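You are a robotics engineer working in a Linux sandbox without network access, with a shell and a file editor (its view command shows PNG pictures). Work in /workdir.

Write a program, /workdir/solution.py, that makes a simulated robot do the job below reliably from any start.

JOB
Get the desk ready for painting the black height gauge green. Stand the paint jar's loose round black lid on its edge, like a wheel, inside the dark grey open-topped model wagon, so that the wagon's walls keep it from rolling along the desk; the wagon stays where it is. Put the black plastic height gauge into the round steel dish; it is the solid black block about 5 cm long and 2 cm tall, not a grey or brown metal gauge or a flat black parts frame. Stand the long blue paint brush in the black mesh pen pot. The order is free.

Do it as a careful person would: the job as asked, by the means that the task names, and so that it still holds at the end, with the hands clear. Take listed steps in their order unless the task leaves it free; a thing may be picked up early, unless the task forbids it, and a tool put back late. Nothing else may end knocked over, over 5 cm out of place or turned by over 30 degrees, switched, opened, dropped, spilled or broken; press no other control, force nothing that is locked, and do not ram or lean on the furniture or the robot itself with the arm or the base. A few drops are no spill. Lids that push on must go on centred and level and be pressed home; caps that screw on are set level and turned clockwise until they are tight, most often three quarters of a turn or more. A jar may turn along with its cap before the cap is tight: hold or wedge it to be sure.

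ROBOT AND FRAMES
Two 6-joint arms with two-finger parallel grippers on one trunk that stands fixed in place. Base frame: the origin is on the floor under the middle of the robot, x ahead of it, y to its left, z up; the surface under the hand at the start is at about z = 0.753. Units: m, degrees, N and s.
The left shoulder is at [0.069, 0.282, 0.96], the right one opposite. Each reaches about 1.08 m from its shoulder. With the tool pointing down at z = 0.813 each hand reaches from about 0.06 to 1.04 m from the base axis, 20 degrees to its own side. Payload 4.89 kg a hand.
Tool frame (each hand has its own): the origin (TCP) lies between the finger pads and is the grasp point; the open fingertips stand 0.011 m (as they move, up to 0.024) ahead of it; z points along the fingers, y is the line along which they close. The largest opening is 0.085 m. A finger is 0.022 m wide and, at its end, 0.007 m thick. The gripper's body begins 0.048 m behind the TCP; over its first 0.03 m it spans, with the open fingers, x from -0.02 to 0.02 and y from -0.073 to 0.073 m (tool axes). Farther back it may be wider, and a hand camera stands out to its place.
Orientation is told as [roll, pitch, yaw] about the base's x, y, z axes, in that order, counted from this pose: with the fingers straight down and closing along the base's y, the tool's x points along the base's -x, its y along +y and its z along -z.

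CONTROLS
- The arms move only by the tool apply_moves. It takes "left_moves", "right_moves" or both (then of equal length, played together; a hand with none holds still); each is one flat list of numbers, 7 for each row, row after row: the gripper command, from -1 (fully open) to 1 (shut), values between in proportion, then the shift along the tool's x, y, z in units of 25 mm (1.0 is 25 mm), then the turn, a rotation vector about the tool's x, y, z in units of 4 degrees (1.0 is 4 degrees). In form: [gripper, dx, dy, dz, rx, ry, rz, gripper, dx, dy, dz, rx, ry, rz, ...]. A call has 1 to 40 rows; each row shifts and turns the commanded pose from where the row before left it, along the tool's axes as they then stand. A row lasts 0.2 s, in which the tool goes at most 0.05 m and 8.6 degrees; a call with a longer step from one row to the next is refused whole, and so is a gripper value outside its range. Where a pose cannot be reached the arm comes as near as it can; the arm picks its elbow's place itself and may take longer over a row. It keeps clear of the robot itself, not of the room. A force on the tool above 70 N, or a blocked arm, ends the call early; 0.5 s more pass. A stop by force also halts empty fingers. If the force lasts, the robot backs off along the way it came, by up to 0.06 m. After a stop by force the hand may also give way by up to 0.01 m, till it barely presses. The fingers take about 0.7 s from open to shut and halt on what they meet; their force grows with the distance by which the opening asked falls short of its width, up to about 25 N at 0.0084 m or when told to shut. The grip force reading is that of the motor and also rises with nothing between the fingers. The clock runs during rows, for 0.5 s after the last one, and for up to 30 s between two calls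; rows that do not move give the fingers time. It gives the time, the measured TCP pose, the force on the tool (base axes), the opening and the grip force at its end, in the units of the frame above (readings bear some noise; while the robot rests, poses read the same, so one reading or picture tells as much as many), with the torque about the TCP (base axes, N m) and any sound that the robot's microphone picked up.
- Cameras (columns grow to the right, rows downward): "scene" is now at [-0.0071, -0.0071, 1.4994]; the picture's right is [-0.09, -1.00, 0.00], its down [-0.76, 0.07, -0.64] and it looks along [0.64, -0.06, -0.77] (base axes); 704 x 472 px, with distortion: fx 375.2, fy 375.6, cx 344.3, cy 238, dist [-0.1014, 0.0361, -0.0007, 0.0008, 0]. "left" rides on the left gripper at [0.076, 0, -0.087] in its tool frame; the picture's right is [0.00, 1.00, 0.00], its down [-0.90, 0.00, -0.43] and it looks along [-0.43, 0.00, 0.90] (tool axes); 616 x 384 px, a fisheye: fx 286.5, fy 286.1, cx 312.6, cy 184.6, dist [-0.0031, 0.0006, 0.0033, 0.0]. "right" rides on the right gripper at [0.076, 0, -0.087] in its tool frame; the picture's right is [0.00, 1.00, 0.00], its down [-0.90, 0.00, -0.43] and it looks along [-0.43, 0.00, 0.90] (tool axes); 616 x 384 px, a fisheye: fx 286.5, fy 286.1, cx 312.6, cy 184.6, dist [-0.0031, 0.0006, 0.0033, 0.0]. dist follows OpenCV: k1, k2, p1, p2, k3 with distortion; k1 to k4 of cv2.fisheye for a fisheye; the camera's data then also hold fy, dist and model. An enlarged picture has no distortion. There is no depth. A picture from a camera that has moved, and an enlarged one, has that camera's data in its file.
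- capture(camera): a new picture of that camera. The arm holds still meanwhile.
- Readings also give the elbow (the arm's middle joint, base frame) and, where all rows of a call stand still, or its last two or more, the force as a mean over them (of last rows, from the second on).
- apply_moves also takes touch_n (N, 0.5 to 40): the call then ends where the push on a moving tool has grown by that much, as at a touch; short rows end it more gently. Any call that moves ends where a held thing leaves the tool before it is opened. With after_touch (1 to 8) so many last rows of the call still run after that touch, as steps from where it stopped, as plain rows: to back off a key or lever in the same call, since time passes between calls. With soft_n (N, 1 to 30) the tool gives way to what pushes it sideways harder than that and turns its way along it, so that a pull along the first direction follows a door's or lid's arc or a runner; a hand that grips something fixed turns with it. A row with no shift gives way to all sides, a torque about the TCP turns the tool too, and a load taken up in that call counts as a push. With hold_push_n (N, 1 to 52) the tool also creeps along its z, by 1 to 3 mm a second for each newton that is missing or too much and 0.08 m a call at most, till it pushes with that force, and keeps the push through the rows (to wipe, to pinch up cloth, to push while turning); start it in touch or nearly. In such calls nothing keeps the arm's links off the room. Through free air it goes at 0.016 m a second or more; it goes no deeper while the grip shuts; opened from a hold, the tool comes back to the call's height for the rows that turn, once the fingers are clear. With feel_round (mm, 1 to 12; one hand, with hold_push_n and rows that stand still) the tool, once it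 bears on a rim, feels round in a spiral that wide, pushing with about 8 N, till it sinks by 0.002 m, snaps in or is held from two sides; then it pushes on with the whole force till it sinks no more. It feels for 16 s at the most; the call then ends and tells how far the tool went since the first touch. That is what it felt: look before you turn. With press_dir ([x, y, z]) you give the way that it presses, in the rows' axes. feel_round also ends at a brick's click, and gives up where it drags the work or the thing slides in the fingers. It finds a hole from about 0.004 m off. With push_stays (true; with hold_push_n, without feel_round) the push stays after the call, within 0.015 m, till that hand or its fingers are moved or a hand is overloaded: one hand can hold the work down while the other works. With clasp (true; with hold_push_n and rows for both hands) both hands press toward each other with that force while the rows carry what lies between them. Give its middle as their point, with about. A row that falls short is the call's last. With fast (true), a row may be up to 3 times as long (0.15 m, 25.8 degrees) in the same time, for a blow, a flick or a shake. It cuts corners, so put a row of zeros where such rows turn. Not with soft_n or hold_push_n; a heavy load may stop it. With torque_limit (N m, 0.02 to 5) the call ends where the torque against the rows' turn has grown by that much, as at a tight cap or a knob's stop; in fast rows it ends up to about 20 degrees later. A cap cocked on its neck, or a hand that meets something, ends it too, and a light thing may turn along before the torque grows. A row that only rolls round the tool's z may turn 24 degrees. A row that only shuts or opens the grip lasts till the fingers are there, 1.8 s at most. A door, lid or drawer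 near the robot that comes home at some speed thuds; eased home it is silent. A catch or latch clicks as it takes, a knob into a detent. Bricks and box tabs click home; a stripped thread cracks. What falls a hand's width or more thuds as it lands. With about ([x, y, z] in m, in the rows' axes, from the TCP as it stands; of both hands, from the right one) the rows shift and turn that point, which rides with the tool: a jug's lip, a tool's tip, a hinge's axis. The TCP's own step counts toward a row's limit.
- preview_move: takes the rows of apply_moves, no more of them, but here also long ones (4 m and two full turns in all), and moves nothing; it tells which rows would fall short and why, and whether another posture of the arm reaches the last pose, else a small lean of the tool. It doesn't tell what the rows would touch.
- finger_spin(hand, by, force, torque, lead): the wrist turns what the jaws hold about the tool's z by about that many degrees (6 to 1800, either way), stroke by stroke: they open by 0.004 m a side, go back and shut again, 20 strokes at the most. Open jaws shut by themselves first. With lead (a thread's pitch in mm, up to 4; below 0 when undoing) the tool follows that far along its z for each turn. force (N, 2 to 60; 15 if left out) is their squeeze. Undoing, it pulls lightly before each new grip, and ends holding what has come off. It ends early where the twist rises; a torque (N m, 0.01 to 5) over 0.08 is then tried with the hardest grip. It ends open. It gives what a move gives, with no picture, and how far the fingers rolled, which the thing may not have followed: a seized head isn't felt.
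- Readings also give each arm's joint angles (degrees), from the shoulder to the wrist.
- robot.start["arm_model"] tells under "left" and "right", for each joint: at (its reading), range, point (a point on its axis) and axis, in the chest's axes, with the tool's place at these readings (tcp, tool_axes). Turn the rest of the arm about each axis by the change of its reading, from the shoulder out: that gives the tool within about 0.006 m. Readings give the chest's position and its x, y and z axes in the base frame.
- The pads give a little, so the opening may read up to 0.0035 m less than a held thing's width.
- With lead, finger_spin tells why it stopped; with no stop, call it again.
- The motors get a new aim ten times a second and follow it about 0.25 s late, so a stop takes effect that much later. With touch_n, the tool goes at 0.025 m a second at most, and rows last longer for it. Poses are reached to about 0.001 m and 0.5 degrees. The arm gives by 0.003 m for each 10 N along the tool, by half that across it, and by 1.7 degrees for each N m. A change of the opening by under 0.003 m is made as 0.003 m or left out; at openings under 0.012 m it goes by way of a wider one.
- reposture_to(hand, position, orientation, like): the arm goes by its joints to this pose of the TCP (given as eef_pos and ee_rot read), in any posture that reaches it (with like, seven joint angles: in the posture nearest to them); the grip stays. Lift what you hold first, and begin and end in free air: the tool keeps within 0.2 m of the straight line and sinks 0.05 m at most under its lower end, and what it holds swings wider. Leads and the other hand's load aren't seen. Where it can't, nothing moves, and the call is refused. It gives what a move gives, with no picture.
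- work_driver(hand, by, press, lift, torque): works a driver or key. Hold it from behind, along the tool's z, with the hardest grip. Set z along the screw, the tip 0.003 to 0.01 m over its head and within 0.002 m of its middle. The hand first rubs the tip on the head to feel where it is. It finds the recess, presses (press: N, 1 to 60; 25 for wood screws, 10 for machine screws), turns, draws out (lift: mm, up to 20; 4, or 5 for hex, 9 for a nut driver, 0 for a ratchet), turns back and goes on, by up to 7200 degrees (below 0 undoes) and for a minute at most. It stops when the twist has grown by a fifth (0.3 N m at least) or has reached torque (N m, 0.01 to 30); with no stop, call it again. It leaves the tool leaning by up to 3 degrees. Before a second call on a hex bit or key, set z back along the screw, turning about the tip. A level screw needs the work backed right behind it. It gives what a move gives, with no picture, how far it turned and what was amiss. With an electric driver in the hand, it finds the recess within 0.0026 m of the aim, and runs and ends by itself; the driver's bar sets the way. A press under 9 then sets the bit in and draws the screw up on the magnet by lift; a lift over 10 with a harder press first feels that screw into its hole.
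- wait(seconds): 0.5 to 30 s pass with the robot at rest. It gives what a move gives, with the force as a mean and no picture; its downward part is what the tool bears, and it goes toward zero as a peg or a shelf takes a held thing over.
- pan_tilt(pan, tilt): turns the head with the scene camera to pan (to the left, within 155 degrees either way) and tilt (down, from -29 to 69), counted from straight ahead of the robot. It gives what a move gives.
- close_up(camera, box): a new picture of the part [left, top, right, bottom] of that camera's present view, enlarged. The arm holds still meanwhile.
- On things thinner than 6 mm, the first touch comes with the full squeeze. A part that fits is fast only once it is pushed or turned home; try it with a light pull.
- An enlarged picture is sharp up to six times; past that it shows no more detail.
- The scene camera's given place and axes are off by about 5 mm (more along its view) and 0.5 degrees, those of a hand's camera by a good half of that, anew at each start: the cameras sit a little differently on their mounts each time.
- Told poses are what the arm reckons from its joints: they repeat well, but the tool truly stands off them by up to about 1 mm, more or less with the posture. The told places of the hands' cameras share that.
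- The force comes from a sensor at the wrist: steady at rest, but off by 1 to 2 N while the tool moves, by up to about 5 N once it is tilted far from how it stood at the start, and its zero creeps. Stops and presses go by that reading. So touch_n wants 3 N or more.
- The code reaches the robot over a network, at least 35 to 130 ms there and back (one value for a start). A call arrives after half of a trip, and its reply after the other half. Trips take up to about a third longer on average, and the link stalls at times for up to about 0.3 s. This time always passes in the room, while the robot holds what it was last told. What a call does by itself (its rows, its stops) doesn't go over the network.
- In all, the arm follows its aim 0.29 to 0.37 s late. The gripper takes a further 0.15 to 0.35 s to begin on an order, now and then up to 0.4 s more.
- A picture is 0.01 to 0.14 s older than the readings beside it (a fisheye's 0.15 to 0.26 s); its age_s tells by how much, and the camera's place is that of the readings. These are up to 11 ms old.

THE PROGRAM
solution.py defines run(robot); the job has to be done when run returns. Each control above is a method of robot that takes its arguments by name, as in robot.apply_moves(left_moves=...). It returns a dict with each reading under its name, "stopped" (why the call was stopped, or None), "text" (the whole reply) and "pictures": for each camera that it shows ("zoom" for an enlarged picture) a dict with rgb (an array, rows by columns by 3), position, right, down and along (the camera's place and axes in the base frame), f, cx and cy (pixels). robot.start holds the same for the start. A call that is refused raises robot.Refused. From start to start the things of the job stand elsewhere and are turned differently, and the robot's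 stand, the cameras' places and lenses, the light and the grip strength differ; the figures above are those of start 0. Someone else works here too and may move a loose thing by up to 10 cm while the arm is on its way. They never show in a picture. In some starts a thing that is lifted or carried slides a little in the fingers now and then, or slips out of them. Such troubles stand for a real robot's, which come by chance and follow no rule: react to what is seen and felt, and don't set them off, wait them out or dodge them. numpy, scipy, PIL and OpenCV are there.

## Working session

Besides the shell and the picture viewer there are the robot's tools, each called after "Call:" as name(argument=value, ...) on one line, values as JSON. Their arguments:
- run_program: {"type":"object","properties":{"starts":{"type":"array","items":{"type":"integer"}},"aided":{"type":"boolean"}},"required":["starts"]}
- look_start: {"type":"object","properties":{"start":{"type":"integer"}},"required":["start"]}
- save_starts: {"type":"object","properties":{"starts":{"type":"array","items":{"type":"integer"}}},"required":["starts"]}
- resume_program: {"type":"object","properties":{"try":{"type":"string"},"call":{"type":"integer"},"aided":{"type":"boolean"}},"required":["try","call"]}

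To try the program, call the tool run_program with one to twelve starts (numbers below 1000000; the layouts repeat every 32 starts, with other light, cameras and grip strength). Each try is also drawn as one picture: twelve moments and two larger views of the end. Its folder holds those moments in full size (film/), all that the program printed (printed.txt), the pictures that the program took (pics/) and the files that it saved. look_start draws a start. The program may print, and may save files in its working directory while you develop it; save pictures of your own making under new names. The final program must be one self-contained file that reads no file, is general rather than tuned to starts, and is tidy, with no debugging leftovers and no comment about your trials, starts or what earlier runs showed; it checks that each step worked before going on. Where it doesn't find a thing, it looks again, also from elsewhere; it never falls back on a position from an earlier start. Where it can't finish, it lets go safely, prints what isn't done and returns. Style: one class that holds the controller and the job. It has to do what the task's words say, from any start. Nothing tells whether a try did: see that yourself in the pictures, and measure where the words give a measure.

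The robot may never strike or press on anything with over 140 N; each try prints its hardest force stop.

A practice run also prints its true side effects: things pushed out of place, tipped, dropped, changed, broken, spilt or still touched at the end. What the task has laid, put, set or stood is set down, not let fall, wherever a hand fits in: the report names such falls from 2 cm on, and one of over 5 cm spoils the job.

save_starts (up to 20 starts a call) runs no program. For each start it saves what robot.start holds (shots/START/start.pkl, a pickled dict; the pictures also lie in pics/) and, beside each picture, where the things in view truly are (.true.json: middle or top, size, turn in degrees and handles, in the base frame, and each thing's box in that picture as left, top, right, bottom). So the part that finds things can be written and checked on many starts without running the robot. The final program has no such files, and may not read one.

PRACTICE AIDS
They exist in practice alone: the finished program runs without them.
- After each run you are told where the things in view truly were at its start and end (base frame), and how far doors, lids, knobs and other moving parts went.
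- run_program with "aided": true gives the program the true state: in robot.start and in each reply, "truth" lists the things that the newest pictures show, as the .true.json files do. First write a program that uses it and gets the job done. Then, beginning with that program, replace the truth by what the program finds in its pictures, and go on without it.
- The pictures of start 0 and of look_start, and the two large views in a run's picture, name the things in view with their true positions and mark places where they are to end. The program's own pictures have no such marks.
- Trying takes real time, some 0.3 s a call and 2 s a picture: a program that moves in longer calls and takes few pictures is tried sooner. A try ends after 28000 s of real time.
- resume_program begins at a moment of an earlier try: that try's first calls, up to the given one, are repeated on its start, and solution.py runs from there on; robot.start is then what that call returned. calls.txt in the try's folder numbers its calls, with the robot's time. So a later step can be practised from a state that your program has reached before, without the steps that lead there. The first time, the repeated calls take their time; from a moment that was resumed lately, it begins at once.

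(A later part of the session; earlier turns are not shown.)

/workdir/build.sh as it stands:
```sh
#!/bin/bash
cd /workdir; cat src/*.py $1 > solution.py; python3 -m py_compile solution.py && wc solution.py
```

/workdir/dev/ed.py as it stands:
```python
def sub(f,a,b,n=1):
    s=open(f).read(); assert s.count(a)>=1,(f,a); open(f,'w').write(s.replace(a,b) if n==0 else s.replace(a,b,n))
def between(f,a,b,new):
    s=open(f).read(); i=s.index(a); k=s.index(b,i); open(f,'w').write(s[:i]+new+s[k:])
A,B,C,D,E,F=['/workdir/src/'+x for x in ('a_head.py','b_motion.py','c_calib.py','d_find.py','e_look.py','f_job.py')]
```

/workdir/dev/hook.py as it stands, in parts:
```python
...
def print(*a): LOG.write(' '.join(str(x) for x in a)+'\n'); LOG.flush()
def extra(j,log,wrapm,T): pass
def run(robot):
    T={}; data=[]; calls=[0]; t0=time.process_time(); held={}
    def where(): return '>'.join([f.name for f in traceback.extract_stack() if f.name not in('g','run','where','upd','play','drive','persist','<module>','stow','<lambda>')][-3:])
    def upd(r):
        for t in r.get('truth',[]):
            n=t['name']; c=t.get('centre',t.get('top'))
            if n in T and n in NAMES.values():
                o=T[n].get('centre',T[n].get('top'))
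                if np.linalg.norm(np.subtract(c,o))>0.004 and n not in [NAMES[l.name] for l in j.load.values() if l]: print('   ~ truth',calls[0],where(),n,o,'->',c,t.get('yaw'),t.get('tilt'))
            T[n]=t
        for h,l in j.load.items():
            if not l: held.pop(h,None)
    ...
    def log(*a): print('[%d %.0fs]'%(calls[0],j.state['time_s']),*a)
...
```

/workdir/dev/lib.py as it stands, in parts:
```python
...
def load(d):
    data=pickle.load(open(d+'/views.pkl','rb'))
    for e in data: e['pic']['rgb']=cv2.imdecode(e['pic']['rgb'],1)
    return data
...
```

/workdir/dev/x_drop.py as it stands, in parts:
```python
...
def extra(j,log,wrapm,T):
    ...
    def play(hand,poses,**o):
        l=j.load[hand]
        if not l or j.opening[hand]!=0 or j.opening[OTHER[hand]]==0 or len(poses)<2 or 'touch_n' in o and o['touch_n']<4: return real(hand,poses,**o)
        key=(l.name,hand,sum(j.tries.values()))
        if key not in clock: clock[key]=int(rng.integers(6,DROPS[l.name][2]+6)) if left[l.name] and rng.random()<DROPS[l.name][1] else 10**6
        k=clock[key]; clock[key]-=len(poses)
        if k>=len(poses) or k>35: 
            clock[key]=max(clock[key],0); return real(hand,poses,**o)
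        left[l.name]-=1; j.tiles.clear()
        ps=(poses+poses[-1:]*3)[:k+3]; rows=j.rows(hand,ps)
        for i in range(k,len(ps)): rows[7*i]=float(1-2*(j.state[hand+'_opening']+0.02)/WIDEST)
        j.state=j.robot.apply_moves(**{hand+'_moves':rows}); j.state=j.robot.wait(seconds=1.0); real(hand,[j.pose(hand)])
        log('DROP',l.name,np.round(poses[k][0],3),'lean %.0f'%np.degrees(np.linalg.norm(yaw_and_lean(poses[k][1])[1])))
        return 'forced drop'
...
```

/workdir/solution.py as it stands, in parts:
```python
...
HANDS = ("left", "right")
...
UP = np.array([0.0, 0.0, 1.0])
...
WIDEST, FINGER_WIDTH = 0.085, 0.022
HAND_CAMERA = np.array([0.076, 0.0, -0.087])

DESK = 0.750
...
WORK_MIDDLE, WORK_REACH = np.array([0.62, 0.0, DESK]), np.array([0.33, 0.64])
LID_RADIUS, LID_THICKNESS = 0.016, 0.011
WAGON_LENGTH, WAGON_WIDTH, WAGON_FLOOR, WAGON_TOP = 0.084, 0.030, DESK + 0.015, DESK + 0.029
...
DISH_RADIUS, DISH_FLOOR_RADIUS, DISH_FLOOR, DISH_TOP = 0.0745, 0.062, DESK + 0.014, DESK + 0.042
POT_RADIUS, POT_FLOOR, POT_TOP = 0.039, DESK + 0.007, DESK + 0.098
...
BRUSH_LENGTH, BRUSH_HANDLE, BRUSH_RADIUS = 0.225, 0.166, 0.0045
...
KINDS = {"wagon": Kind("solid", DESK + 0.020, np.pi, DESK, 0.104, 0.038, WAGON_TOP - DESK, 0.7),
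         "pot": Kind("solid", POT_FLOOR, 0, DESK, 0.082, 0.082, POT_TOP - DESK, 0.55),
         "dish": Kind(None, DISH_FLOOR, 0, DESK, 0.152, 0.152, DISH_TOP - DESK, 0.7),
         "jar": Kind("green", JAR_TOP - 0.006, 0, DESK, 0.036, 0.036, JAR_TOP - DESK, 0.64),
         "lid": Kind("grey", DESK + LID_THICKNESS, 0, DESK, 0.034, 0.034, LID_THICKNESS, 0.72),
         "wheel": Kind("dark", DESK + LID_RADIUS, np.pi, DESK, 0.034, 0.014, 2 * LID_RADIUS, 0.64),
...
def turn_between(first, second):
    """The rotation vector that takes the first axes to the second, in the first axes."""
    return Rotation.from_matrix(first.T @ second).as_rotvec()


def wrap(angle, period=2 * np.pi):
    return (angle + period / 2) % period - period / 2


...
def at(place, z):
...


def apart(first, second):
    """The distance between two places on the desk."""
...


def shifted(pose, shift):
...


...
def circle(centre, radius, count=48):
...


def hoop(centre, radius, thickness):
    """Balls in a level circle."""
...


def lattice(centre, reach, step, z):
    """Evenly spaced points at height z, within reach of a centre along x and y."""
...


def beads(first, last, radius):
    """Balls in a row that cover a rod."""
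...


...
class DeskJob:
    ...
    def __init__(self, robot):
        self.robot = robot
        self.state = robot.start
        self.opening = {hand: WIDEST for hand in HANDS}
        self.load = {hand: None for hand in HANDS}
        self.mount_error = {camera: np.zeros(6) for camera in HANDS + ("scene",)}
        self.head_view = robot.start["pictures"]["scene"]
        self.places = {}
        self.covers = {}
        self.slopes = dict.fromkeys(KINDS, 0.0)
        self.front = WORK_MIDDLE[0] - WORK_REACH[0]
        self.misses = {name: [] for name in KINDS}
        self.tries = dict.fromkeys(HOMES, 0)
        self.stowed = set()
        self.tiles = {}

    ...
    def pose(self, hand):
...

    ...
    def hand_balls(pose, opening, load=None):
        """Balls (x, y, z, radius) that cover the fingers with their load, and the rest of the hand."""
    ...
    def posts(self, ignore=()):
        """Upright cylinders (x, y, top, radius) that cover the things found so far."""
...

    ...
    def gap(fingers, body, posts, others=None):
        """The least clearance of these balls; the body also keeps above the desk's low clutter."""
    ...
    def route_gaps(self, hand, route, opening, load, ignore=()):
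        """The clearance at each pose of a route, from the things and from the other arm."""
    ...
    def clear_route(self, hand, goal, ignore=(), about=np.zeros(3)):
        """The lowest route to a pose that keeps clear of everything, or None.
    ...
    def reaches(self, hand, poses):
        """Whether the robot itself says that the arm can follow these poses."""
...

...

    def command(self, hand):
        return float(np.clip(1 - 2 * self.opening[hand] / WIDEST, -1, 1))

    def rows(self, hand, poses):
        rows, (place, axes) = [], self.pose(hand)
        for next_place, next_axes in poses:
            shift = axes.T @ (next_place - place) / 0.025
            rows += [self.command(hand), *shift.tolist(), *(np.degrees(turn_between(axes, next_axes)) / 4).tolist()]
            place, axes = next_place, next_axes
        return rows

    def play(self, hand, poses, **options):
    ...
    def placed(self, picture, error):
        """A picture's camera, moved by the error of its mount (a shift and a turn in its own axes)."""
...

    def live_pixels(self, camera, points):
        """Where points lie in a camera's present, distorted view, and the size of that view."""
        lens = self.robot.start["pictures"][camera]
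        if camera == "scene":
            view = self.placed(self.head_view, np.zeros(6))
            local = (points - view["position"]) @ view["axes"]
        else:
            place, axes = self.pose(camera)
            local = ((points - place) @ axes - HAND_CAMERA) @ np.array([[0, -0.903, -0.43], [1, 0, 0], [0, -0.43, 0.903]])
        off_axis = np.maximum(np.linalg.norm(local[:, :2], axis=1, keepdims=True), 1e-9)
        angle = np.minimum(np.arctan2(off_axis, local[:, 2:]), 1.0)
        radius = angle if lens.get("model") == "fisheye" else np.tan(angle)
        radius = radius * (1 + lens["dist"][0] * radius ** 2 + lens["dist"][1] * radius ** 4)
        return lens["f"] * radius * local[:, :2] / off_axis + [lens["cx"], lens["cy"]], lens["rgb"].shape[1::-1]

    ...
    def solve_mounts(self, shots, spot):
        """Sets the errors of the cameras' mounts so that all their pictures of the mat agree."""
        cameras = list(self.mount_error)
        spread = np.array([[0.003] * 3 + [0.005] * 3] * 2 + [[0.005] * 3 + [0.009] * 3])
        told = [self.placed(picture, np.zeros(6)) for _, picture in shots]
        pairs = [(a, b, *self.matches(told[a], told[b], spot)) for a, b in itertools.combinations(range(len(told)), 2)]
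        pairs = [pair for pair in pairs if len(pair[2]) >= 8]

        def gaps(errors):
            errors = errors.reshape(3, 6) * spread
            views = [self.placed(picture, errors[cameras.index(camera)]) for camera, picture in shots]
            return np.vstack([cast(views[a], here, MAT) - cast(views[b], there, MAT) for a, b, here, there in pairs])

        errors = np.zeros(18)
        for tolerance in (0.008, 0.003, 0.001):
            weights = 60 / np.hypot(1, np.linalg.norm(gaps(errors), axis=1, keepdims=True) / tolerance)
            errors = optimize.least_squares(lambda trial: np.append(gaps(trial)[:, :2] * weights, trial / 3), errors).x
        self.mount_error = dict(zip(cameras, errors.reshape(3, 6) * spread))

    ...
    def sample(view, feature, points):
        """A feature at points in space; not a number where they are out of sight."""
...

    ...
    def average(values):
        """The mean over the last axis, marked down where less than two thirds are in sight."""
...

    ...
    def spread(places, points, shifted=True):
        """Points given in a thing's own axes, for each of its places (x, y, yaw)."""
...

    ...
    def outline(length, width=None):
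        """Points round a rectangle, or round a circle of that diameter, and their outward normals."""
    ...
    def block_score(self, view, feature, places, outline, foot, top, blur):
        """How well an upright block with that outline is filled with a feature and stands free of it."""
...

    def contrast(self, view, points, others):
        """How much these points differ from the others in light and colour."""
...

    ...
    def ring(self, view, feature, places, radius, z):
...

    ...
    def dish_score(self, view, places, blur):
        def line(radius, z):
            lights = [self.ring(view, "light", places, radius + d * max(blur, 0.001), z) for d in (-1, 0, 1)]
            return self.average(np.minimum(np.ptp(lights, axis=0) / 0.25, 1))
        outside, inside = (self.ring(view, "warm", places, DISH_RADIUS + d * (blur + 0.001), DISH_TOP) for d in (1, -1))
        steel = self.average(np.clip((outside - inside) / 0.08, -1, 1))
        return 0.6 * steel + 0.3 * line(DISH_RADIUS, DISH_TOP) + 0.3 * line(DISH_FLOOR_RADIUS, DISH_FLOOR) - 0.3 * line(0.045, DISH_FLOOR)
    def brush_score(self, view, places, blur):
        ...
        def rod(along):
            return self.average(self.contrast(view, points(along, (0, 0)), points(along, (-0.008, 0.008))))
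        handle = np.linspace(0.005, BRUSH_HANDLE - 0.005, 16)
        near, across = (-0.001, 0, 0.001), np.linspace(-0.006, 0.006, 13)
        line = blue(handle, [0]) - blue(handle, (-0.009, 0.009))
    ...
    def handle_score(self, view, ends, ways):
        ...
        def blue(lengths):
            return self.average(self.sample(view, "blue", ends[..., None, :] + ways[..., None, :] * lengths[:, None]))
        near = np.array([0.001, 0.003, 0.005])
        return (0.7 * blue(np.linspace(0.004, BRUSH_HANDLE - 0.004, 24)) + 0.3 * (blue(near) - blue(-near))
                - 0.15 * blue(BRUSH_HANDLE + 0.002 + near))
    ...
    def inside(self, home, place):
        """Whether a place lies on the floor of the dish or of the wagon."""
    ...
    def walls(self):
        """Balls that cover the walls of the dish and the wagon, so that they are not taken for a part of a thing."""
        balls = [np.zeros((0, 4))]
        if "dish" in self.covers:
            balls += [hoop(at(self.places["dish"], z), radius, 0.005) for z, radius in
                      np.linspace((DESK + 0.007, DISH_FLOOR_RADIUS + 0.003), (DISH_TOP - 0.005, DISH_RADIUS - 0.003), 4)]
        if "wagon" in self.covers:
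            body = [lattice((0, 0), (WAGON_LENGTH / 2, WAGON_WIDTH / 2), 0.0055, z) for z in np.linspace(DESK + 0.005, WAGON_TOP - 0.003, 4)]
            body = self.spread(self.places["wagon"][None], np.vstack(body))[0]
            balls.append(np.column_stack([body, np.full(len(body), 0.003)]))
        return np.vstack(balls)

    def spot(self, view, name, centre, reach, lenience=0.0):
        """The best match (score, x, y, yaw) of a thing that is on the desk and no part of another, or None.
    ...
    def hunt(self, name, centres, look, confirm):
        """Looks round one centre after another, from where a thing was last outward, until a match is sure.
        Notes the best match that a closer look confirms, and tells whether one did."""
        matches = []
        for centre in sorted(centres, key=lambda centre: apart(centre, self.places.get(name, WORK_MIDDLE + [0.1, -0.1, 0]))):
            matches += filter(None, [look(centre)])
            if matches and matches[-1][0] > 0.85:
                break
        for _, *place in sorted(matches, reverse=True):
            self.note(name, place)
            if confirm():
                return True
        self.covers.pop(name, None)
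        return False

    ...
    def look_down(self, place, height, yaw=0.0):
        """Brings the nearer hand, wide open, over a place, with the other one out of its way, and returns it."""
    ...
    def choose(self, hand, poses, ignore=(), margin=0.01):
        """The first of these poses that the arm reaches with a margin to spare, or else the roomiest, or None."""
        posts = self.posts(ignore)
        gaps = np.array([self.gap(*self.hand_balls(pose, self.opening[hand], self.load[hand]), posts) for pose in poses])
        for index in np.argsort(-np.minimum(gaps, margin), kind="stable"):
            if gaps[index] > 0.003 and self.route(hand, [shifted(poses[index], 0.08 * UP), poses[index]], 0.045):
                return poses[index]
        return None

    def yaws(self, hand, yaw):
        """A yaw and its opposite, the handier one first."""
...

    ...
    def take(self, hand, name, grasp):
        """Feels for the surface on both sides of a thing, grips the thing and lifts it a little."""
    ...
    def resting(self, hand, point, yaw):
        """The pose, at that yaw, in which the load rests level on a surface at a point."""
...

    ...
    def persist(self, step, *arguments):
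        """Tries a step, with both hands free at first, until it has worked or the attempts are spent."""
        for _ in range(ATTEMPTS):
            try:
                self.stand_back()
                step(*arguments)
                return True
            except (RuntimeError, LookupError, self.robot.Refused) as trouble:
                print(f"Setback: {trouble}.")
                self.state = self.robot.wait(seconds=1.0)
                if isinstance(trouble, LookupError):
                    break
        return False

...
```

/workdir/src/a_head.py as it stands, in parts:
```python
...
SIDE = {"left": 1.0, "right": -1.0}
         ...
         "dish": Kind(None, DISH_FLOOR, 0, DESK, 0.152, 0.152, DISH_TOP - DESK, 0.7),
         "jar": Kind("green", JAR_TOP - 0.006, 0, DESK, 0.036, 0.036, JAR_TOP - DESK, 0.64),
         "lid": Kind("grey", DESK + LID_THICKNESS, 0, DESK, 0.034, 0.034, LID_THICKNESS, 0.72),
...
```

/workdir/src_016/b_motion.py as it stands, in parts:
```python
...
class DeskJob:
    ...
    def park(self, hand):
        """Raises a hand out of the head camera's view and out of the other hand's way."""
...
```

```bash
cd /workdir && sed -i 's/JAR_TOP - DESK, 0.64)/JAR_TOP - DESK, 0.66)/' src/a_head.py && python3 - <<'E'
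import glob,re,collections,numpy as np
S=collections.defaultdict(dict)
for f in sorted(glob.glob('/workdir/runs/01[3-9]_*/log.txt')+glob.glob('/workdir/runs/02*/log.txt')):
    r=f.split('/')[-2].replace('_start','/'); seen=set()
    for l in open(f):
        if 'Setback' in l or 'DROP' in l: break
        m=re.match(r'\[(\d+) \d+s\] see (\w+) (\w+) ([\d.]+) \(.*err (\S+) (\S+) (\S+)',l)
        if m:
            k=(m[3],'head' if m[2]=='scene' else 'hand')
            if k not in seen: seen.add(k); S[k][r]=(float(m[4]),np.hypot(float(m[5]),float(m[6])),abs(float(m[7])))
for k,v in sorted(S.items()):
    a=np.array(list(v.values())); lo=sorted(v,key=lambda r:v[r][0])[:4]
    print(k,len(v),'median %.2f'%np.median(a[:,0]),[(r,v[r][0]) for r in lo],'err max %.1f mm %.0f deg'%(a[:,1].max(),a[:,2].max()))
E
```

```text
('brush', 'hand') 8 median 0.90 [('020/72', 0.82), ('020/68', 0.87), ('020/69', 0.88), ('020/71', 0.89)] err max 2.8 mm 1 deg
('brush', 'head') 56 median 0.95 [('019/50', 0.87), ('019/38', 0.88), ('015/44', 0.89), ('019/44', 0.89)] err max 5.1 mm 2 deg
('dish', 'hand') 8 median 1.06 [('020/71', 0.99), ('020/69', 1.04), ('020/70', 1.04), ('020/72', 1.05)] err max 2.0 mm 0 deg
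('dish', 'head') 56 median 1.02 [('015/43', 0.82), ('019/43', 0.86), ('015/33', 0.87), ('020/65', 0.87)] err max 4.3 mm 0 deg
('gauge', 'hand') 8 median 0.91 [('020/68', 0.83), ('020/70', 0.86), ('020/65', 0.9), ('020/72', 0.9)] err max 7.7 mm 5 deg
('gauge', 'head') 56 median 0.92 [('019/36', 0.71), ('014/36', 0.72), ('013/36', 0.77), ('013/39', 0.77)] err max 9.7 mm 11 deg
('jar', 'head') 52 median 0.81 [('017/40', 0.64), ('015/41', 0.65), ('019/41', 0.65), ('020/73', 0.65)] err max 5.1 mm 0 deg
('lid', 'hand') 56 median 0.99 [('014/36', 0.87), ('019/36', 0.92), ('020/68', 0.92), ('013/36', 0.93)] err max 2.2 mm 0 deg
('lid', 'head') 56 median 0.94 [('013/32', 0.9), ('015/45', 0.9), ('019/38', 0.9), ('015/32', 0.91)] err max 4.0 mm 0 deg
('pot', 'head') 56 median 0.93 [('014/47', 0.69), ('018/47', 0.69), ('020/68', 0.7), ('016/40', 0.84)] err max 17.0 mm 0 deg
('wagon', 'hand') 10 median 0.93 [('020/65', 0.77), ('020/69', 0.87), ('020/71', 0.9), ('020/66', 0.92)] err max 2.7 mm 1 deg
('wagon', 'head') 56 median 0.93 [('013/39', 0.8), ('014/39', 0.81), ('018/39', 0.81), ('018/45', 0.85)] err max 4.6 mm 1 deg
```

```bash
cd /workdir && grep -E "~ slid" runs/0{08,09,10,11,12,13,14,15,16,17,18,19,20}_*/log.txt | grep -v -E "release>grip|drop>grip|op 0.0$|op 0.0[3-9]" | sed -E 's/runs.//; s/.log.txt: +~ slid//' | cut -c1-130 | head -40; grep -E "held thing left" runs/0{08,09,10,11,12,13,14,15,16,17,18,19,20}_*/log.txt | grep "! stopped" | sed -E 's/runs.//; s/.log.txt: +! stopped [0-9]+//; s/stopped in row.*tool//; s/; the comma[a-z]*//' | awk '{print $2}' | sort | uniq -c
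```

```text
008_start1 151 _run_code>stow_brush>travel brush [-24.  -0.  20.] -> [-24.   1.  24.] op 0.0092
008_start1 157 put_aside>set_down>feel brush [-23.   1.  24.] -> [-23.  -0.  20.] op 0.0092
008_start1 227 stand_back>put_aside>travel brush [-23.   1.  20.] -> [-19.  -1.  20.] op 0.0092
008_start3 106 _run_code>stow_brush>travel brush [-24.   0.  20.] -> [-22.   1.  23.] op 0.0092
008_start4 137 stow_gauge>line_up>travel gauge [-2.  1. 15.] -> [-2. -3. 15.] op 0.014
008_start7 112 stow_gauge>line_up>travel gauge [-1. -1. 13.] -> [ 0. -3.  9.] op 0.0139
009_start1 78 travel>d>b brush [-24.   1.  24.] -> [-22.   1.  28.] op 0.0092
010_start1 664 stow_gauge>line_up>travel gauge [ 0.  0. 14.] -> [-0. -2. 11.] op 0.0141
010_start15 71 stow_lid>line_up>travel wheel [ 1.  0. 25.] -> [ 0.  0. 28.] op 0.0112
010_start15 729 put_aside>set_down>feel brush [43.  0. 18.] -> [43.  0. 14.] op 0.0065
012_start10 136 _run_code>stow_brush>travel brush [-23.  -0.  19.] -> [-27.  59. 131.] op 0.0287
012_start4 264 stow_brush>set_down>move brush [-25.  -0.  21.] -> [-201.   -1.  174.] op 0.0288
012_start4 300 _run_code>stow_brush>travel brush [-26.   0.  22.] -> [-26.   0. 137.] op 0.0288
012_start5 349 _run_code>stow_brush>travel brush [-23.  -0.  19.] -> [-30.  -1. 112.] op 0.0297
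012_start5 507 _run_code>stow_brush>move brush [-22.   0.  22.] -> [-213.   22.  166.] op 0.0289
012_start7 286 _run_code>stow_brush>travel brush [-26.  -1.  20.] -> [-15.  26. 137.] op 0.0297
014_start33 173 put_aside>set_down>feel brush [64. -0. 47.] -> [65.  0. 43.] op 0.0067
014_start39 226 put_in>set_down>move gauge [-0. -0. 15.] -> [-1. -3. 19.] op 0.014
015_start32 215 _run_code>stow_brush>travel brush [-25.  -0.  19.] -> [-23.  -1.  24.] op 0.0092
015_start33 293 _run_code>stow_brush>travel brush [-60.  -1.  20.] -> [-64.  -1.  21.] op 0.0072
015_start38 125 put_in>set_down>feel gauge [-0.  0. 15.] -> [-1.  2.  8.] op 0.0141
016_start46 170 line_up>line_up>travel wheel [-0.  0.  9.] -> [ 0.  0. 13.] op 0.0109
016_start46 350 line_up>line_up>travel gauge [-3. -0. 15.] -> [-3. -2.  6.] op 0.014
019_start44 122 put_in>set_down>feel gauge [-2.  1. 14.] -> [-3.  3.  8.] op 0.0141
019_start50 144 put_in>line_up>travel wheel [ 0.  0. 26.] -> [ 1. -0. 35.] op 0.0108
020_start68 134 put_in>line_up>travel gauge [-6. -0. 13.] -> [-6. -3. 10.] op 0.0139
     10 _run_code>stow_brush>travel
      1 azim>drop>travel
      1 put_in>line_up>travel
      2 stow_brush>set_down>feel
      2 stow_lid>line_up>travel
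      1 stow_lid>set_down>move
```

```bash
cd /workdir && ./build.sh && awk 'length>120 {print FILENAME":"FNR": "length}' src/*.py | wc -l; awk 'length>120 {print FILENAME":"FNR":"$0}' src/*.py | sed 's/src.//; s/_[a-z]*.py//' | cut -c1-175; python3 -m pyflakes solution.py 2>&1 | head
```

```text
 1440  9469 79575 solution.py
23
a:55:BRUSH_STAGES = (0.0, DESK + 0.06, 0.07), (1.2, POT_TOP + 0.02, 0.06), (1.33, POT_TOP + 0.022, 0.0), (1.33, POT_FLOOR, 0.0)
b:196:        return f"{hand} hand would fall short" not in self.robot.preview_move(**{hand + "_moves": self.rows(hand, poses)})
b:215:            self.state = self.robot.apply_moves(**{hand + "_moves": self.rows(hand, poses[first:first + 40])}, **options)
b:289:            local = ((points - place) @ axes - HAND_CAMERA) @ np.array([[0, -0.903, -0.43], [1, 0, 0], [0, -0.43, 0.903]])
c:35:                fine = [(c - a) / (2 * (2 * b - a - c) + 1e-9) for a, b, c in (score[y, x - 1:x + 2], score[y - 1:y + 2, x])]
c:64:        room = step * ndimage.distance_transform_edt(np.pad(bare.reshape(int(np.sqrt(len(grid))), -1), 1))[1:-1, 1:-1].ravel()
d:29:        coarse = ndimage.median_filter(cv2.resize(red, None, fx=pixel / 0.004, fy=pixel / 0.004, interpolation=cv2.INTER_AREA), 5)
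d:89:        return self.block_score(view, "grey", places, self.outline(2 * LID_RADIUS), DESK + LID_THICKNESS, DESK + LID_THICKNESS, blur)
d:115:        lights = [self.sample(view, "light", tops - np.sign(tops) * [0, inward, 0]) for inward in np.arange(-1, 4) * 0.001]
d:159:        rim, outside, inside = (self.ring(view, "black", places, POT_RADIUS + d, POT_TOP) for d in (0, 0.003 + blur, -0.003 - blur))
d:169:        return 0.6 * steel + 0.3 * line(DISH_RADIUS, DISH_TOP) + 0.3 * line(DISH_FLOOR_RADIUS, DISH_FLOOR) - 0.3 * line(0.045, DISH_FLOOR)
e:39:                      np.linspace((DESK + 0.007, DISH_FLOOR_RADIUS + 0.003), (DISH_TOP - 0.005, DISH_RADIUS - 0.003), 4)]
e:41:            body = [lattice((0, 0), (WAGON_LENGTH / 2, WAGON_WIDTH / 2), 0.0055, z) for z in np.linspace(DESK + 0.005, WAGON_TOP - 0.003, 4)]
e:93:        for centre in sorted(centres, key=lambda centre: apart(centre, self.places.get(name, WORK_MIDDLE + [0.1, -0.1, 0]))):
e:128:            return self.spot(self.view(self.look_down(centre, 0.22), circle(at(centre, DESK), 0.24)), name, centre, 0.16)
e:184:                agreement = beside[0] - abs(wrap(above[3] - beside[3])) - 10 * apart(above[1:], beside[1:]) if beside else 0
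e:232:        self.covers["brush"] = beads(ends[end, 0], ends[end, 0] + BRUSH_LENGTH * ways[end, bearing], 0.015) + [0, 0, 0.015, 0]
f:7:        gaps = np.array([self.gap(*self.hand_balls(pose, self.opening[hand], self.load[hand]), posts) for pose in poses])
f:49:            gaps = [self.gap(*self.hand_balls(shifted(top, share * shift - KINDS[name].height * UP), 0.0), self.posts((name,)))
f:128:        poses = [self.resting(hand, spot, yaw) for spot in sorted(spots, key=lambda spot: apart(spot, self.pose(hand)[0]))
f:169:            if self.clear_route(giver, give) and self.clear_route(taker, shifted(take, 0.12 * UP - 0.08 * take[1][:, 2])):
f:279:        depths, angles, lengths = np.meshgrid(np.arange(0, 0.03, 0.003), np.arctan2(way[2], way[0]) + np.arange(-0.9, 0.9, 0.015),
f:322:            if rest and self.route_gaps(hand, rest, 0.03, None).min() > 0.005 and self.reaches(hand, carry[0] + rest[0]):
python3.13: No module named pyflakes
```

```bash
cd /workdir && cp -r src src_020 && python3 - <<'E'
exec(open('/workdir/dev/ed.py').read())
sub(A,'''BRUSH_STAGES = (0.0, DESK + 0.06, 0.07), (1.2, POT_TOP + 0.02, 0.06), (1.33, POT_TOP + 0.022, 0.0), (1.33, POT_FLOOR, 0.0)''',
'''BRUSH_STAGES = ((0.0, DESK + 0.06, 0.07), (1.2, POT_TOP + 0.02, 0.06),
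                (1.33, POT_TOP + 0.022, 0.0), (1.33, POT_FLOOR, 0.0))''')
sub(A,'''HAND_CAMERA = np.array([0.076, 0.0, -0.087])
''','')
sub(B,'''        return f"{hand} hand would fall short" not in self.robot.preview_move(**{hand + "_moves": self.rows(hand, poses)})''',
'''        return f"{hand} hand would fall short" not in self.robot.preview_move(**self.moves(hand, poses))''')
sub(B,'''    def command(self, hand):
        return float(np.clip(1 - 2 * self.opening[hand] / WIDEST, -1, 1))

    def rows(self, hand, poses):
        rows, (place, axes) = [], self.pose(hand)
        for next_place, next_axes in poses:
            shift = axes.T @ (next_place - place) / 0.025
            rows += [self.command(hand), *shift.tolist(), *(np.degrees(turn_between(axes, next_axes)) / 4).tolist()]
            place, axes = next_place, next_axes
        return rows
''','''    def moves(self, hand, poses):
        """The robot's argument that takes a hand through these poses, one row each."""
        command = float(np.clip(1 - 2 * self.opening[hand] / WIDEST, -1, 1))
        rows, (place, axes) = [], self.pose(hand)
        for next_place, next_axes in poses:
            shift = axes.T @ (next_place - place) / 0.025
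            rows += [command, *shift.tolist(), *(np.degrees(turn_between(axes, next_axes)) / 4).tolist()]
            place, axes = next_place, next_axes
        return {hand + "_moves": rows}
''')
sub(B,'''self.robot.apply_moves(**{hand + "_moves": self.rows(hand, poses[first:first + 40])}, **options)''','''self.robot.apply_moves(**self.moves(hand, poses[first:first + 40]), **options)''')
between(B,'''        if camera == "scene":
            view = self.placed(self.head_view''','''        off_axis =''','''        if camera in HANDS:
            (place, axes), (first_place, first_axes) = self.pose(camera), self.first_pose[camera]
            points = first_place + (points - place) @ axes @ first_axes.T
        view = self.placed(lens if camera in HANDS else self.head_view, np.zeros(6))
        local = (points - view["position"]) @ view["axes"]
''')
sub(B,'''        self.state = robot.start
''','''        self.state = robot.start
        self.first_pose = {hand: self.pose(hand) for hand in HANDS}
''')
sub(C,'''                fine = [(c - a) / (2 * (2 * b - a - c) + 1e-9) for a, b, c in (score[y, x - 1:x + 2], score[y - 1:y + 2, x])]
''','''                peaks = score[y, x - 1:x + 2], score[y - 1:y + 2, x]
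                fine = [(c - a) / (2 * (2 * b - a - c) + 1e-9) for a, b, c in peaks]
''')
sub(C,'''        room = step * ndimage.distance_transform_edt(np.pad(bare.reshape(int(np.sqrt(len(grid))), -1), 1))[1:-1, 1:-1].ravel()
''','''        bare = np.pad(bare.reshape(int(np.sqrt(len(grid))), -1), 1)
        room = step * ndimage.distance_transform_edt(bare)[1:-1, 1:-1].ravel()
''')
sub(C,'''        pairs = [pair for pair in pairs if len(pair[2]) >= 8]
''','''        pairs = [pair for pair in pairs if len(pair[2]) >= 8]
        if not pairs:
            raise RuntimeError("the cameras' pictures of the mat do not match")
''')
sub(D,'''        coarse = ndimage.median_filter(cv2.resize(red, None, fx=pixel / 0.004, fy=pixel / 0.004, interpolation=cv2.INTER_AREA), 5)
''','''        coarse = cv2.resize(red, None, fx=pixel / 0.004, fy=pixel / 0.004, interpolation=cv2.INTER_AREA)
        coarse = ndimage.median_filter(coarse, 5)
''')
sub(D,'''        return self.block_score(view, "grey", places, self.outline(2 * LID_RADIUS), DESK + LID_THICKNESS, DESK + LID_THICKNESS, blur)
''','''        top = DESK + LID_THICKNESS
        return self.block_score(view, "grey", places, self.outline(2 * LID_RADIUS), top, top, blur)
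''')
sub(D,'''        lights = [self.sample(view, "light", tops - np.sign(tops) * [0, inward, 0]) for inward in np.arange(-1, 4) * 0.001]
''','''        lights = [self.sample(view, "light", tops - np.sign(tops) * [0, 0.001 * inward, 0]) for inward in range(-1, 4)]
''')
sub(D,'''        rim, outside, inside = (self.ring(view, "black", places, POT_RADIUS + d, POT_TOP) for d in (0, 0.003 + blur, -0.003 - blur))
''','''        rim, outside, inside = (self.ring(view, "black", places, POT_RADIUS + d * (0.003 + blur), POT_TOP)
                                for d in (0, 1, -1))
''')
sub(D,'''            return self.average(np.minimum(np.ptp(lights, axis=0) / 0.25, 1))
''','''            return self.average(np.minimum(np.ptp(lights, axis=0) / 0.25, 1))

''')
sub(D,'''        return 0.6 * steel + 0.3 * line(DISH_RADIUS, DISH_TOP) + 0.3 * line(DISH_FLOOR_RADIUS, DISH_FLOOR) - 0.3 * line(0.045, DISH_FLOOR)
''','''        lines = line(DISH_RADIUS, DISH_TOP) + line(DISH_FLOOR_RADIUS, DISH_FLOOR) - line(0.045, DISH_FLOOR)
        return 0.6 * steel + 0.3 * lines
''')
between(E,'''            balls += [hoop(at(self.places["dish"]''','''            balls.append(np.column_stack([body''','''            foot, top = (DESK + 0.007, DISH_FLOOR_RADIUS + 0.003), (DISH_TOP - 0.005, DISH_RADIUS - 0.003)
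            balls += [hoop(at(self.places["dish"], z), radius, 0.005) for z, radius in np.linspace(foot, top, 4)]
        if "wagon" in self.covers:
            layers = [lattice((0, 0), (WAGON_LENGTH / 2, WAGON_WIDTH / 2), 0.0055, z)
                      for z in np.linspace(DESK + 0.005, WAGON_TOP - 0.003, 4)]
            body = self.spread(self.places["wagon"][None], np.vstack(layers))[0]
''')
sub(E,'''        matches = []
        for centre in sorted(centres, key=lambda centre: apart(centre, self.places.get(name, WORK_MIDDLE + [0.1, -0.1, 0]))):
''','''        matches, last = [], self.places.get(name, WORK_MIDDLE + [0.1, -0.1, 0])
        for centre in sorted(centres, key=lambda centre: apart(centre, last)):
''')
sub(E,'''            return self.spot(self.view(self.look_down(centre, 0.22), circle(at(centre, DESK), 0.24)), name, centre, 0.16)
''','''            view = self.view(self.look_down(centre, 0.22), circle(at(centre, DESK), 0.24))
            return self.spot(view, name, centre, 0.16)
''')
sub(E,'''                agreement = beside[0] - abs(wrap(above[3] - beside[3])) - 10 * apart(above[1:], beside[1:]) if beside else 0
                fits.append((above[0] + max(agreement, 0) - 0.1 * abs(slope), slope, above[1:]))
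''','''                agreement = 0
                if beside:
                    agreement = beside[0] - abs(wrap(above[3] - beside[3])) - 10 * apart(above[1:], beside[1:])
                fits.append((above[0] + max(agreement, 0) - 0.1 * abs(slope), slope, above[1:]))
''')
sub(E,'''        self.covers["brush"] = beads(ends[end, 0], ends[end, 0] + BRUSH_LENGTH * ways[end, bearing], 0.015) + [0, 0, 0.015, 0]
''','''        foot = ends[end, 0] + 0.015 * UP
        self.covers["brush"] = beads(foot, foot + BRUSH_LENGTH * ways[end, bearing], 0.015)
''')
sub(F,'''        posts = self.posts(ignore)
        gaps = np.array([self.gap(*self.hand_balls(pose, self.opening[hand], self.load[hand]), posts) for pose in poses])
''','''        posts, opening, load = self.posts(ignore), self.opening[hand], self.load[hand]
        gaps = np.array([self.gap(*self.hand_balls(pose, opening, load), posts) for pose in poses])
''')
sub(F,'''            gaps = [self.gap(*self.hand_balls(shifted(top, share * shift - KINDS[name].height * UP), 0.0), self.posts((name,)))
                    for share in (0.25, 0.5, 0.75, 1.0)]
''','''            poses = [shifted(top, share * shift - KINDS[name].height * UP) for share in (0.25, 0.5, 0.75, 1.0)]
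            gaps = [self.gap(*self.hand_balls(pose, 0.0), self.posts((name,))) for pose in poses]
''')
sub(F,'''        poses = [self.resting(hand, spot, yaw) for spot in sorted(spots, key=lambda spot: apart(spot, self.pose(hand)[0]))
                 if not self.inside("dish", spot) for yaw in self.yaws(hand, np.pi / 2)]
''','''        spots = sorted(spots, key=lambda spot: apart(spot, self.pose(hand)[0]))
        poses = [self.resting(hand, spot, yaw) for spot in spots if not self.inside("dish", spot)
                 for yaw in self.yaws(hand, np.pi / 2)]
''')
sub(F,'''            if self.clear_route(giver, give) and self.clear_route(taker, shifted(take, 0.12 * UP - 0.08 * take[1][:, 2])):
''','''            approach = shifted(take, 0.12 * UP - 0.08 * take[1][:, 2])
            if self.clear_route(giver, give) and self.clear_route(taker, approach):
''')
sub(F,'''        depths, angles, lengths = np.meshgrid(np.arange(0, 0.03, 0.003), np.arctan2(way[2], way[0]) + np.arange(-0.9, 0.9, 0.015),
                                              np.arange(0.04, 0.22, 0.002))
''','''        angles = np.arctan2(way[2], way[0]) + np.arange(-0.9, 0.9, 0.015)
        depths, angles, lengths = np.meshgrid(np.arange(0, 0.03, 0.003), angles, np.arange(0.04, 0.22, 0.002))
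''')
sub(F,'''            if rest and self.route_gaps(hand, rest, 0.03, None).min() > 0.005 and self.reaches(hand, carry[0] + rest[0]):
''','''            clear = rest and self.route_gaps(hand, rest, 0.03, None).min() > 0.005
            if clear and self.reaches(hand, carry[0] + rest[0]):
''')
sub(F,'''            except (RuntimeError, LookupError, self.robot.Refused) as trouble:''','''            except (RuntimeError, LookupError, ValueError, self.robot.Refused) as trouble:''')
sub(D,'''            return self.average(self.contrast(view, points(along, (0, 0)), points(along, (-0.008, 0.008))))
''','''            return self.average(self.contrast(view, points(along, (0, 0)), points(along, (-0.008, 0.008))))

''')
sub(D,'''            return self.average(self.sample(view, "blue", ends[..., None, :] + ways[..., None, :] * lengths[:, None]))
''','''            return self.average(self.sample(view, "blue", ends[..., None, :] + ways[..., None, :] * lengths[:, None]))

''')
sub('/workdir/dev/x_drop.py','rows=j.rows(hand,ps)',"rows=j.moves(hand,ps)[hand+'_moves']")
E
./build.sh; awk 'length>120 {print FILENAME":"FNR": "length}' solution.py
cat > dev/lint.py <<'E'
import ast,re,collections
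s=open('/workdir/solution.py').read(); t=ast.parse(s)
words=collections.Counter(re.findall(r'\w+',s))
for n in ast.walk(t):
    if isinstance(n,ast.FunctionDef):
        if words[n.name]<2 and not re.match(r'(\w+_score|sees_|stow_|__)',n.name): print('unused def',n.name)
        st={x.id for x in ast.walk(n) if isinstance(x,ast.Name) and isinstance(x.ctx,ast.Store)}|{a.arg for a in n.args.args}
        ld={x.id for x in ast.walk(n) if isinstance(x,ast.Name) and isinstance(x.ctx,ast.Load)}
        u=st-ld-{'_','self'}
        if u: print(n.name,'unused',u)
for n in t.body:
    if isinstance(n,ast.Assign):
        for x in ast.walk(n):
            if isinstance(x,ast.Name) and isinstance(x.ctx,ast.Store) and words[x.id]<2: print('unused const',x.id)
E
python3 dev/lint.py; sed -n '/def is_stowed/,/def choose/p' solution.py | tail -8; grep -n -B3 -A3 "def overhead" solution.py
```

```text
 1458  9538 80120 solution.py
sees_lid_stowed unused {'row'}
            return True
        views.append(self.view(self.look_down(home, length + 0.065, np.arctan2(home[1], home[0]) + np.pi / 2), area))
        self.stand_back()
        return sees(views)

    # ---------------------------------------------------------------- picking up and setting down

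    def choose(self, hand, poses, ignore=(), margin=0.01):
492-            self.head_view = self.robot.capture(camera="scene")["pictures"]["scene"]
493-
494-    @staticmethod
495:    def overhead(view, centre, reach, z, scale):
496-        """A view as seen from straight above on the plane z: the picture, what of it is valid,
497-        and the place of its first pixel. Its columns run along x and its rows along y."""
498-        size = np.ceil(2 * np.broadcast_to(reach, 2) / scale).astype(int)
```

```bash
cd /workdir && python3 - <<'E'
exec(open('/workdir/dev/ed.py').read())
sub(C,'''    @staticmethod
    def overhead(''','''    # ---------------------------------------------------------------- the cameras' mounts

    @staticmethod
    def overhead(''')
open('/workdir/dev/x_park.py','w').write('''
def extra(j,log,wrapm,T):
    rng=np.random.default_rng(); park=j.park; cr=j.clear_route
    def p(hand):
        far=np.linalg.norm(j.pose(hand)[0]-[0.42,0.40*SIDE[hand],1.2])>0.02
        if far and j.tries['lid'] and rng.random()<0.6:
            j.clear_route=lambda *a,**k: None
            log('PARK fallback',hand,np.round(j.pose(hand)[0],3))
        try: park(hand)
        finally: j.clear_route=cr
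    j.park=p
''')
E
./build.sh "dev/hook.py dev/x_park.py"
```

```text
 1548  9892 85689 solution.py
```

Call:
run_program(starts=[74,75,76,77,78], aided=true)

```text
start 74: the program ran to its end; ended at 265 s after 178 calls; force stops 0; side effects: none; picture: runs/021_start74/film.png
truly, at the start (base frame, m): green paint lid middle [0.432, 0.0, 0.755], turned -90.0 degrees; open wagon floor top [0.507, -0.077, 0.765], turned 3.0 degrees; black height gauge middle [0.875, -0.232, 0.763], turned -170.0 degrees; dish top [0.578, -0.511, 0.764], turned 92.0 degrees; art brush middle [0.576, 0.166, 0.755], turned -128.0 degrees; pen pot middle [0.656, 0.385, 0.799], turned -41.0 degrees; green paint jar middle [0.62, -0.278, 0.77], turned 137.0 degrees; open wagon middle [0.507, -0.077, 0.767], turned 3.0 degrees
truly, at the end (base frame, m): green paint lid middle [0.51, -0.078, 0.781], turned -178.0 degrees; open wagon floor top [0.507, -0.077, 0.765], turned 3.0 degrees; black height gauge middle [0.601, -0.535, 0.774], turned -136.0 degrees; dish top [0.578, -0.511, 0.764], turned 92.0 degrees; art brush middle [0.659, 0.356, 0.847], turned -86.0 degrees; pen pot middle [0.656, 0.385, 0.799], turned -41.0 degrees
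truly, parts that move: tweezers leg turns from 0 (shut) to 5 (open) degrees: -0 at the start, -0 to -0 on the way, -0 at the end; keyboard second ctrl key slides from 0 (shut) to 4 (open) mm: -0 at the start, -0 to -0 on the way, -0 at the end; keyboard back arrow key slides from 0 (shut) to 4 (open) mm: -0 at the start, -0 to -0 on the way, -0 at the end; keyboard menu key slides from 0 (shut) to 4 (open) mm: -0 at the start, -0 to -0 on the way, -0 at the end; keyboard down arrow key slides from 0 (shut) to 4 (open) mm: -0 at the start, -0 to -0 on the way, -0 at the end; keyboard fn key slides from 0 (shut) to 4 (open) mm: -0 at the start, -0 to -0 on the way, -0 at the end; keyboard second shift key slides from 0 (shut) to 4 (open) mm: -0 at the start, -0 to -0 on the way, -0 at the end; keyboard forward arrow key slides from 0 (shut) to 4 (open) mm: -0 at the start, -0 to -0 on the way, -0 at the end

start 75: the program ran to its end; ended at 246 s after 156 calls; force stops 0; side effects: none; picture: runs/021_start75/film.png
truly, at the start (base frame, m): green paint lid middle [0.432, 0.0, 0.755], turned -90.0 degrees; open wagon floor top [0.504, 0.081, 0.765], turned 57.0 degrees; black height gauge middle [0.794, -0.201, 0.763], turned -169.0 degrees; dish top [0.594, -0.36, 0.764], turned -107.0 degrees; art brush middle [0.537, 0.279, 0.755], turned -137.0 degrees; pen pot middle [0.572, 0.5, 0.799], turned 81.0 degrees; tweezers middle [0.753, 0.234, 0.757], turned -58.0 degrees; green paint jar middle [0.445, -0.234, 0.77], turned -152.0 degrees; tweezers leg middle [0.755, 0.239, 0.757], turned to -0.0 degrees (shut 0.0, open 5.0); cross screwdriver middle [0.87, 0.41, 0.765], turned -4.0 degrees; small screwdriver middle [0.79, 0.555,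 0.754], turned 28.0 degrees; rubber stamp middle [0.635, 0.64, 0.788], turned -90.0 degrees; sprue offcut middle [0.58, -0.364, 0.765], turned -72.0 degrees; steel parts dish middle [0.594, -0.36, 0.771], turned -107.0 degrees; pencil middle [0.91, 0.375, 0.754], turned 1.0 degrees; desk lamp head middle [1.016, 0.179, 1.17], turned to -0.0 degrees (shut -25.0, open 50.0)
truly, at the end (base frame, m): green paint lid middle [0.504, 0.082, 0.781], turned 57.0 degrees; open wagon floor top [0.504, 0.081, 0.765], turned 57.0 degrees; black height gauge middle [0.603, -0.393, 0.774], turned -165.0 degrees; dish top [0.594, -0.36, 0.764], turned -107.0 degrees; art brush middle [0.581, 0.472, 0.847], turned -73.0 degrees; pen pot middle [0.572, 0.5, 0.799], turned 81.0 degrees
truly, parts that move: tweezers leg turns from 0 (shut) to 5 (open) degrees: -0 at the start, -0 to -0 on the way, -0 at the end; desk lamp head turns from -25 (shut) to 50 (open) degrees: -0 at the start, -0 to -0 on the way, -0 at the end; keyboard menu key slides from 0 (shut) to 4 (open) mm: -0 at the start, -0 to -0 on the way, -0 at the end; keyboard second ctrl key slides from 0 (shut) to 4 (open) mm: -0 at the start, -0 to -0 on the way, -0 at the end; keyboard fn key slides from 0 (shut) to 4 (open) mm: -0 at the start, -0 to -0 on the way, -0 at the end; keyboard back arrow key slides from 0 (shut) to 4 (open) mm: -0 at the start, -0 to -0 on the way, -0 at the end; keyboard second alt key slides from 0 (shut) to 4 (open) mm: -0 at the start, -0 to -0 on the way, -0 at the end; keyboard down arrow key slides from 0 (shut) to 4 (open) mm: -0 at the start, -0 to -0 on the way, -0 at the end

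start 76: the program ran to its end; ended at 315 s after 214 calls; force stops 0; side effects: none; picture: runs/021_start76/film.png
truly, at the start (base frame, m): green paint lid middle [0.432, 0.05, 0.755], turned -90.0 degrees; open wagon floor top [0.458, 0.16, 0.765], turned -143.0 degrees; black height gauge middle [0.731, -0.013, 0.763], turned -135.0 degrees; dish top [0.535, -0.454, 0.764], turned -161.0 degrees; art brush middle [0.482, 0.466, 0.755], turned -152.0 degrees; pen pot middle [0.61, 0.39, 0.799], turned -109.0 degrees; rubber stamp middle [0.635, 0.69, 0.788], turned -90.0 degrees; small screwdriver middle [0.79, 0.605, 0.754], turned 28.0 degrees; tweezers middle [0.753, 0.284, 0.757], turned -58.0 degrees; tweezers leg middle [0.755, 0.289, 0.757], turned to -0.0 degrees (shut 0.0, open 5.0); cross screwdriver middle [0.87, 0.46, 0.765], turned -4.0 degrees; green paint jar middle [0.613, -0.218, 0.77], turned 41.0 degrees; open wagon middle [0.458, 0.16, 0.767], turned -143.0 degrees
truly, at the end (base frame, m): green paint lid middle [0.46, 0.161, 0.781], turned 37.0 degrees; open wagon floor top [0.458, 0.16, 0.765], turned -143.0 degrees; black height gauge middle [0.544, -0.429, 0.774], turned 165.0 degrees; dish top [0.535, -0.454, 0.764], turned -161.0 degrees; art brush middle [0.616, 0.361, 0.847], turned -82.0 degrees; pen pot middle [0.61, 0.39, 0.799], turned -109.0 degrees
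truly, parts that move: tweezers leg turns from 0 (shut) to 5 (open) degrees: -0 at the start, -0 to -0 on the way, -0 at the end; keyboard fn key slides from 0 (shut) to 4 (open) mm: -0 at the start, -0 to -0 on the way, -0 at the end; keyboard second alt key slides from 0 (shut) to 4 (open) mm: -0 at the start, -0 to -0 on the way, -0 at the end; keyboard menu key slides from 0 (shut) to 4 (open) mm: -0 at the start, -0 to -0 on the way, -0 at the end; desk lamp head turns from -25 (shut) to 50 (open) degrees: -0 at the start, -0 to -0 on the way, -0 at the end; direction slider slides from 0 (shut) to 18 (open) mm: 18 at the start, 18 to 18 on the way, 18 at the end; speed knob turns from 0 (shut) to 270 (open) degrees: 0 at the start, 0 to 0 on the way, 0 at the end; throttle power key slides from 0 (shut) to 2 (open) mm: -0 at the start, -0 to -0 on the way, -0 at the end

start 77: the program ran to its end; ended at 270 s after 173 calls; force stops 0; side effects: none; picture: runs/021_start77/film.png
truly, at the start (base frame, m): green paint lid middle [0.382, 0.0, 0.755], turned -90.0 degrees; open wagon floor top [0.589, -0.095, 0.765], turned -116.0 degrees; black height gauge middle [0.664, -0.182, 0.763], turned -35.0 degrees; dish top [0.508, -0.286, 0.764], turned -84.0 degrees; art brush middle [0.545, 0.142, 0.755], turned -74.0 degrees; pen pot middle [0.475, 0.331, 0.799], turned -17.0 degrees; tweezers middle [0.703, 0.234, 0.757], turned -58.0 degrees; green paint jar middle [0.446, -0.124, 0.77], turned 138.0 degrees; tweezers leg middle [0.705, 0.239, 0.757], turned to -0.0 degrees (shut 0.0, open 5.0); open wagon middle [0.589, -0.095, 0.767], turned -116.0 degrees; steel parts dish middle [0.508, -0.286, 0.771], turned -84.0 degrees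; scratched height gauge middle [0.745, 0.019, 0.759], turned 180.0 degrees; desk lamp head middle [0.966, 0.179, 1.17], turned to -0.0 degrees (shut -25.0, open 50.0); grey height gauge middle [0.786, 0.026, 0.76], turned -53.0 degrees
truly, at the end (base frame, m): green paint lid middle [0.59, -0.094, 0.781], turned -115.0 degrees; open wagon floor top [0.589, -0.095, 0.765], turned -116.0 degrees; black height gauge middle [0.532, -0.305, 0.774], turned 45.0 degrees; dish top [0.508, -0.286, 0.764], turned -84.0 degrees; art brush middle [0.482, 0.302, 0.847], turned -80.0 degrees; pen pot middle [0.475, 0.331, 0.799], turned -17.0 degrees
truly, parts that move: tweezers leg turns from 0 (shut) to 5 (open) degrees: -0 at the start, -0 to -0 on the way, -0 at the end; desk lamp head turns from -25 (shut) to 50 (open) degrees: -0 at the start, -0 to -0 on the way, -0 at the end; open wagon axle turns from 0 (shut) to 360 (open) degrees: -0 at the start, -0 to -0 on the way, -0 at the end; open wagon axle turns from 0 (shut) to 360 (open) degrees: -2.7 at the start, -2.7 to -2.7 on the way, -2.7 at the end; open wagon axle turns from 0 (shut) to 360 (open) degrees: -2.7 at the start, -2.7 to -2.7 on the way, -2.7 at the end; keyboard second ctrl key slides from 0 (shut) to 4 (open) mm: -0 at the start, -0 to -0 on the way, -0 at the end; keyboard menu key slides from 0 (shut) to 4 (open) mm: -0 at the start, -0 to -0 on the way, -0 at the end; keyboard back arrow key slides from 0 (shut) to 4 (open) mm: -0 at the start, -0 to -0 on the way, -0 at the end

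start 78: the program ran to its end; ended at 227 s after 153 calls; force stops 0; side effects: none; picture: runs/021_start78/film.png
truly, at the start (base frame, m): green paint lid middle [0.382, 0.05, 0.755], turned -90.0 degrees; open wagon floor top [0.566, 0.179, 0.765], turned 93.0 degrees; black height gauge middle [0.662, 0.052, 0.763], turned -22.0 degrees; dish top [0.579, -0.459, 0.764], turned 92.0 degrees; art brush middle [0.477, 0.104, 0.755], turned -89.0 degrees; pen pot middle [0.625, 0.464, 0.799], turned -132.0 degrees; open wagon middle [0.566, 0.179, 0.767], turned 93.0 degrees; tweezers middle [0.703, 0.284, 0.757], turned -58.0 degrees; tweezers leg middle [0.705, 0.289, 0.757], turned to -0.0 degrees (shut 0.0, open 5.0); green paint jar middle [0.483, -0.073, 0.77], turned 25.0 degrees; scratched height gauge middle [0.745, 0.069, 0.759], turned 180.0 degrees
truly, at the end (base frame, m): green paint lid middle [0.566, 0.181, 0.781], turned -81.0 degrees; open wagon floor top [0.566, 0.179, 0.765], turned 94.0 degrees; black height gauge middle [0.567, -0.43, 0.774], turned 30.0 degrees; dish top [0.579, -0.459, 0.764], turned 92.0 degrees; art brush middle [0.629, 0.435, 0.847], turned -81.0 degrees; pen pot middle [0.625, 0.464, 0.799], turned -132.0 degrees
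truly, parts that move: tweezers leg turns from 0 (shut) to 5 (open) degrees: -0 at the start, -0 to -0 on the way, -0 at the end; speed knob turns from 0 (shut) to 270 (open) degrees: 0 at the start, 0 to 0 on the way, 0 at the end; direction slider slides from 0 (shut) to 18 (open) mm: 18 at the start, 18 to 18 on the way, 18 at the end; throttle power key slides from 0 (shut) to 2 (open) mm: -0 at the start, -0 to -0 on the way, -0 at the end; keyboard forward arrow key slides from 0 (shut) to 4 (open) mm: -0 at the start, -0 to -0 on the way, -0 at the end; keyboard down arrow key slides from 0 (shut) to 4 (open) mm: -0 at the start, -0 to -0 on the way, -0 at the end; model shunter axle turns from 0 (shut) to 360 (open) degrees: 0 at the start, 0 to 0 on the way, 0 at the end; model shunter axle turns from 0 (shut) to 360 (open) degrees: 0 at the start, 0 to 0 on the way, 0 at the end
```

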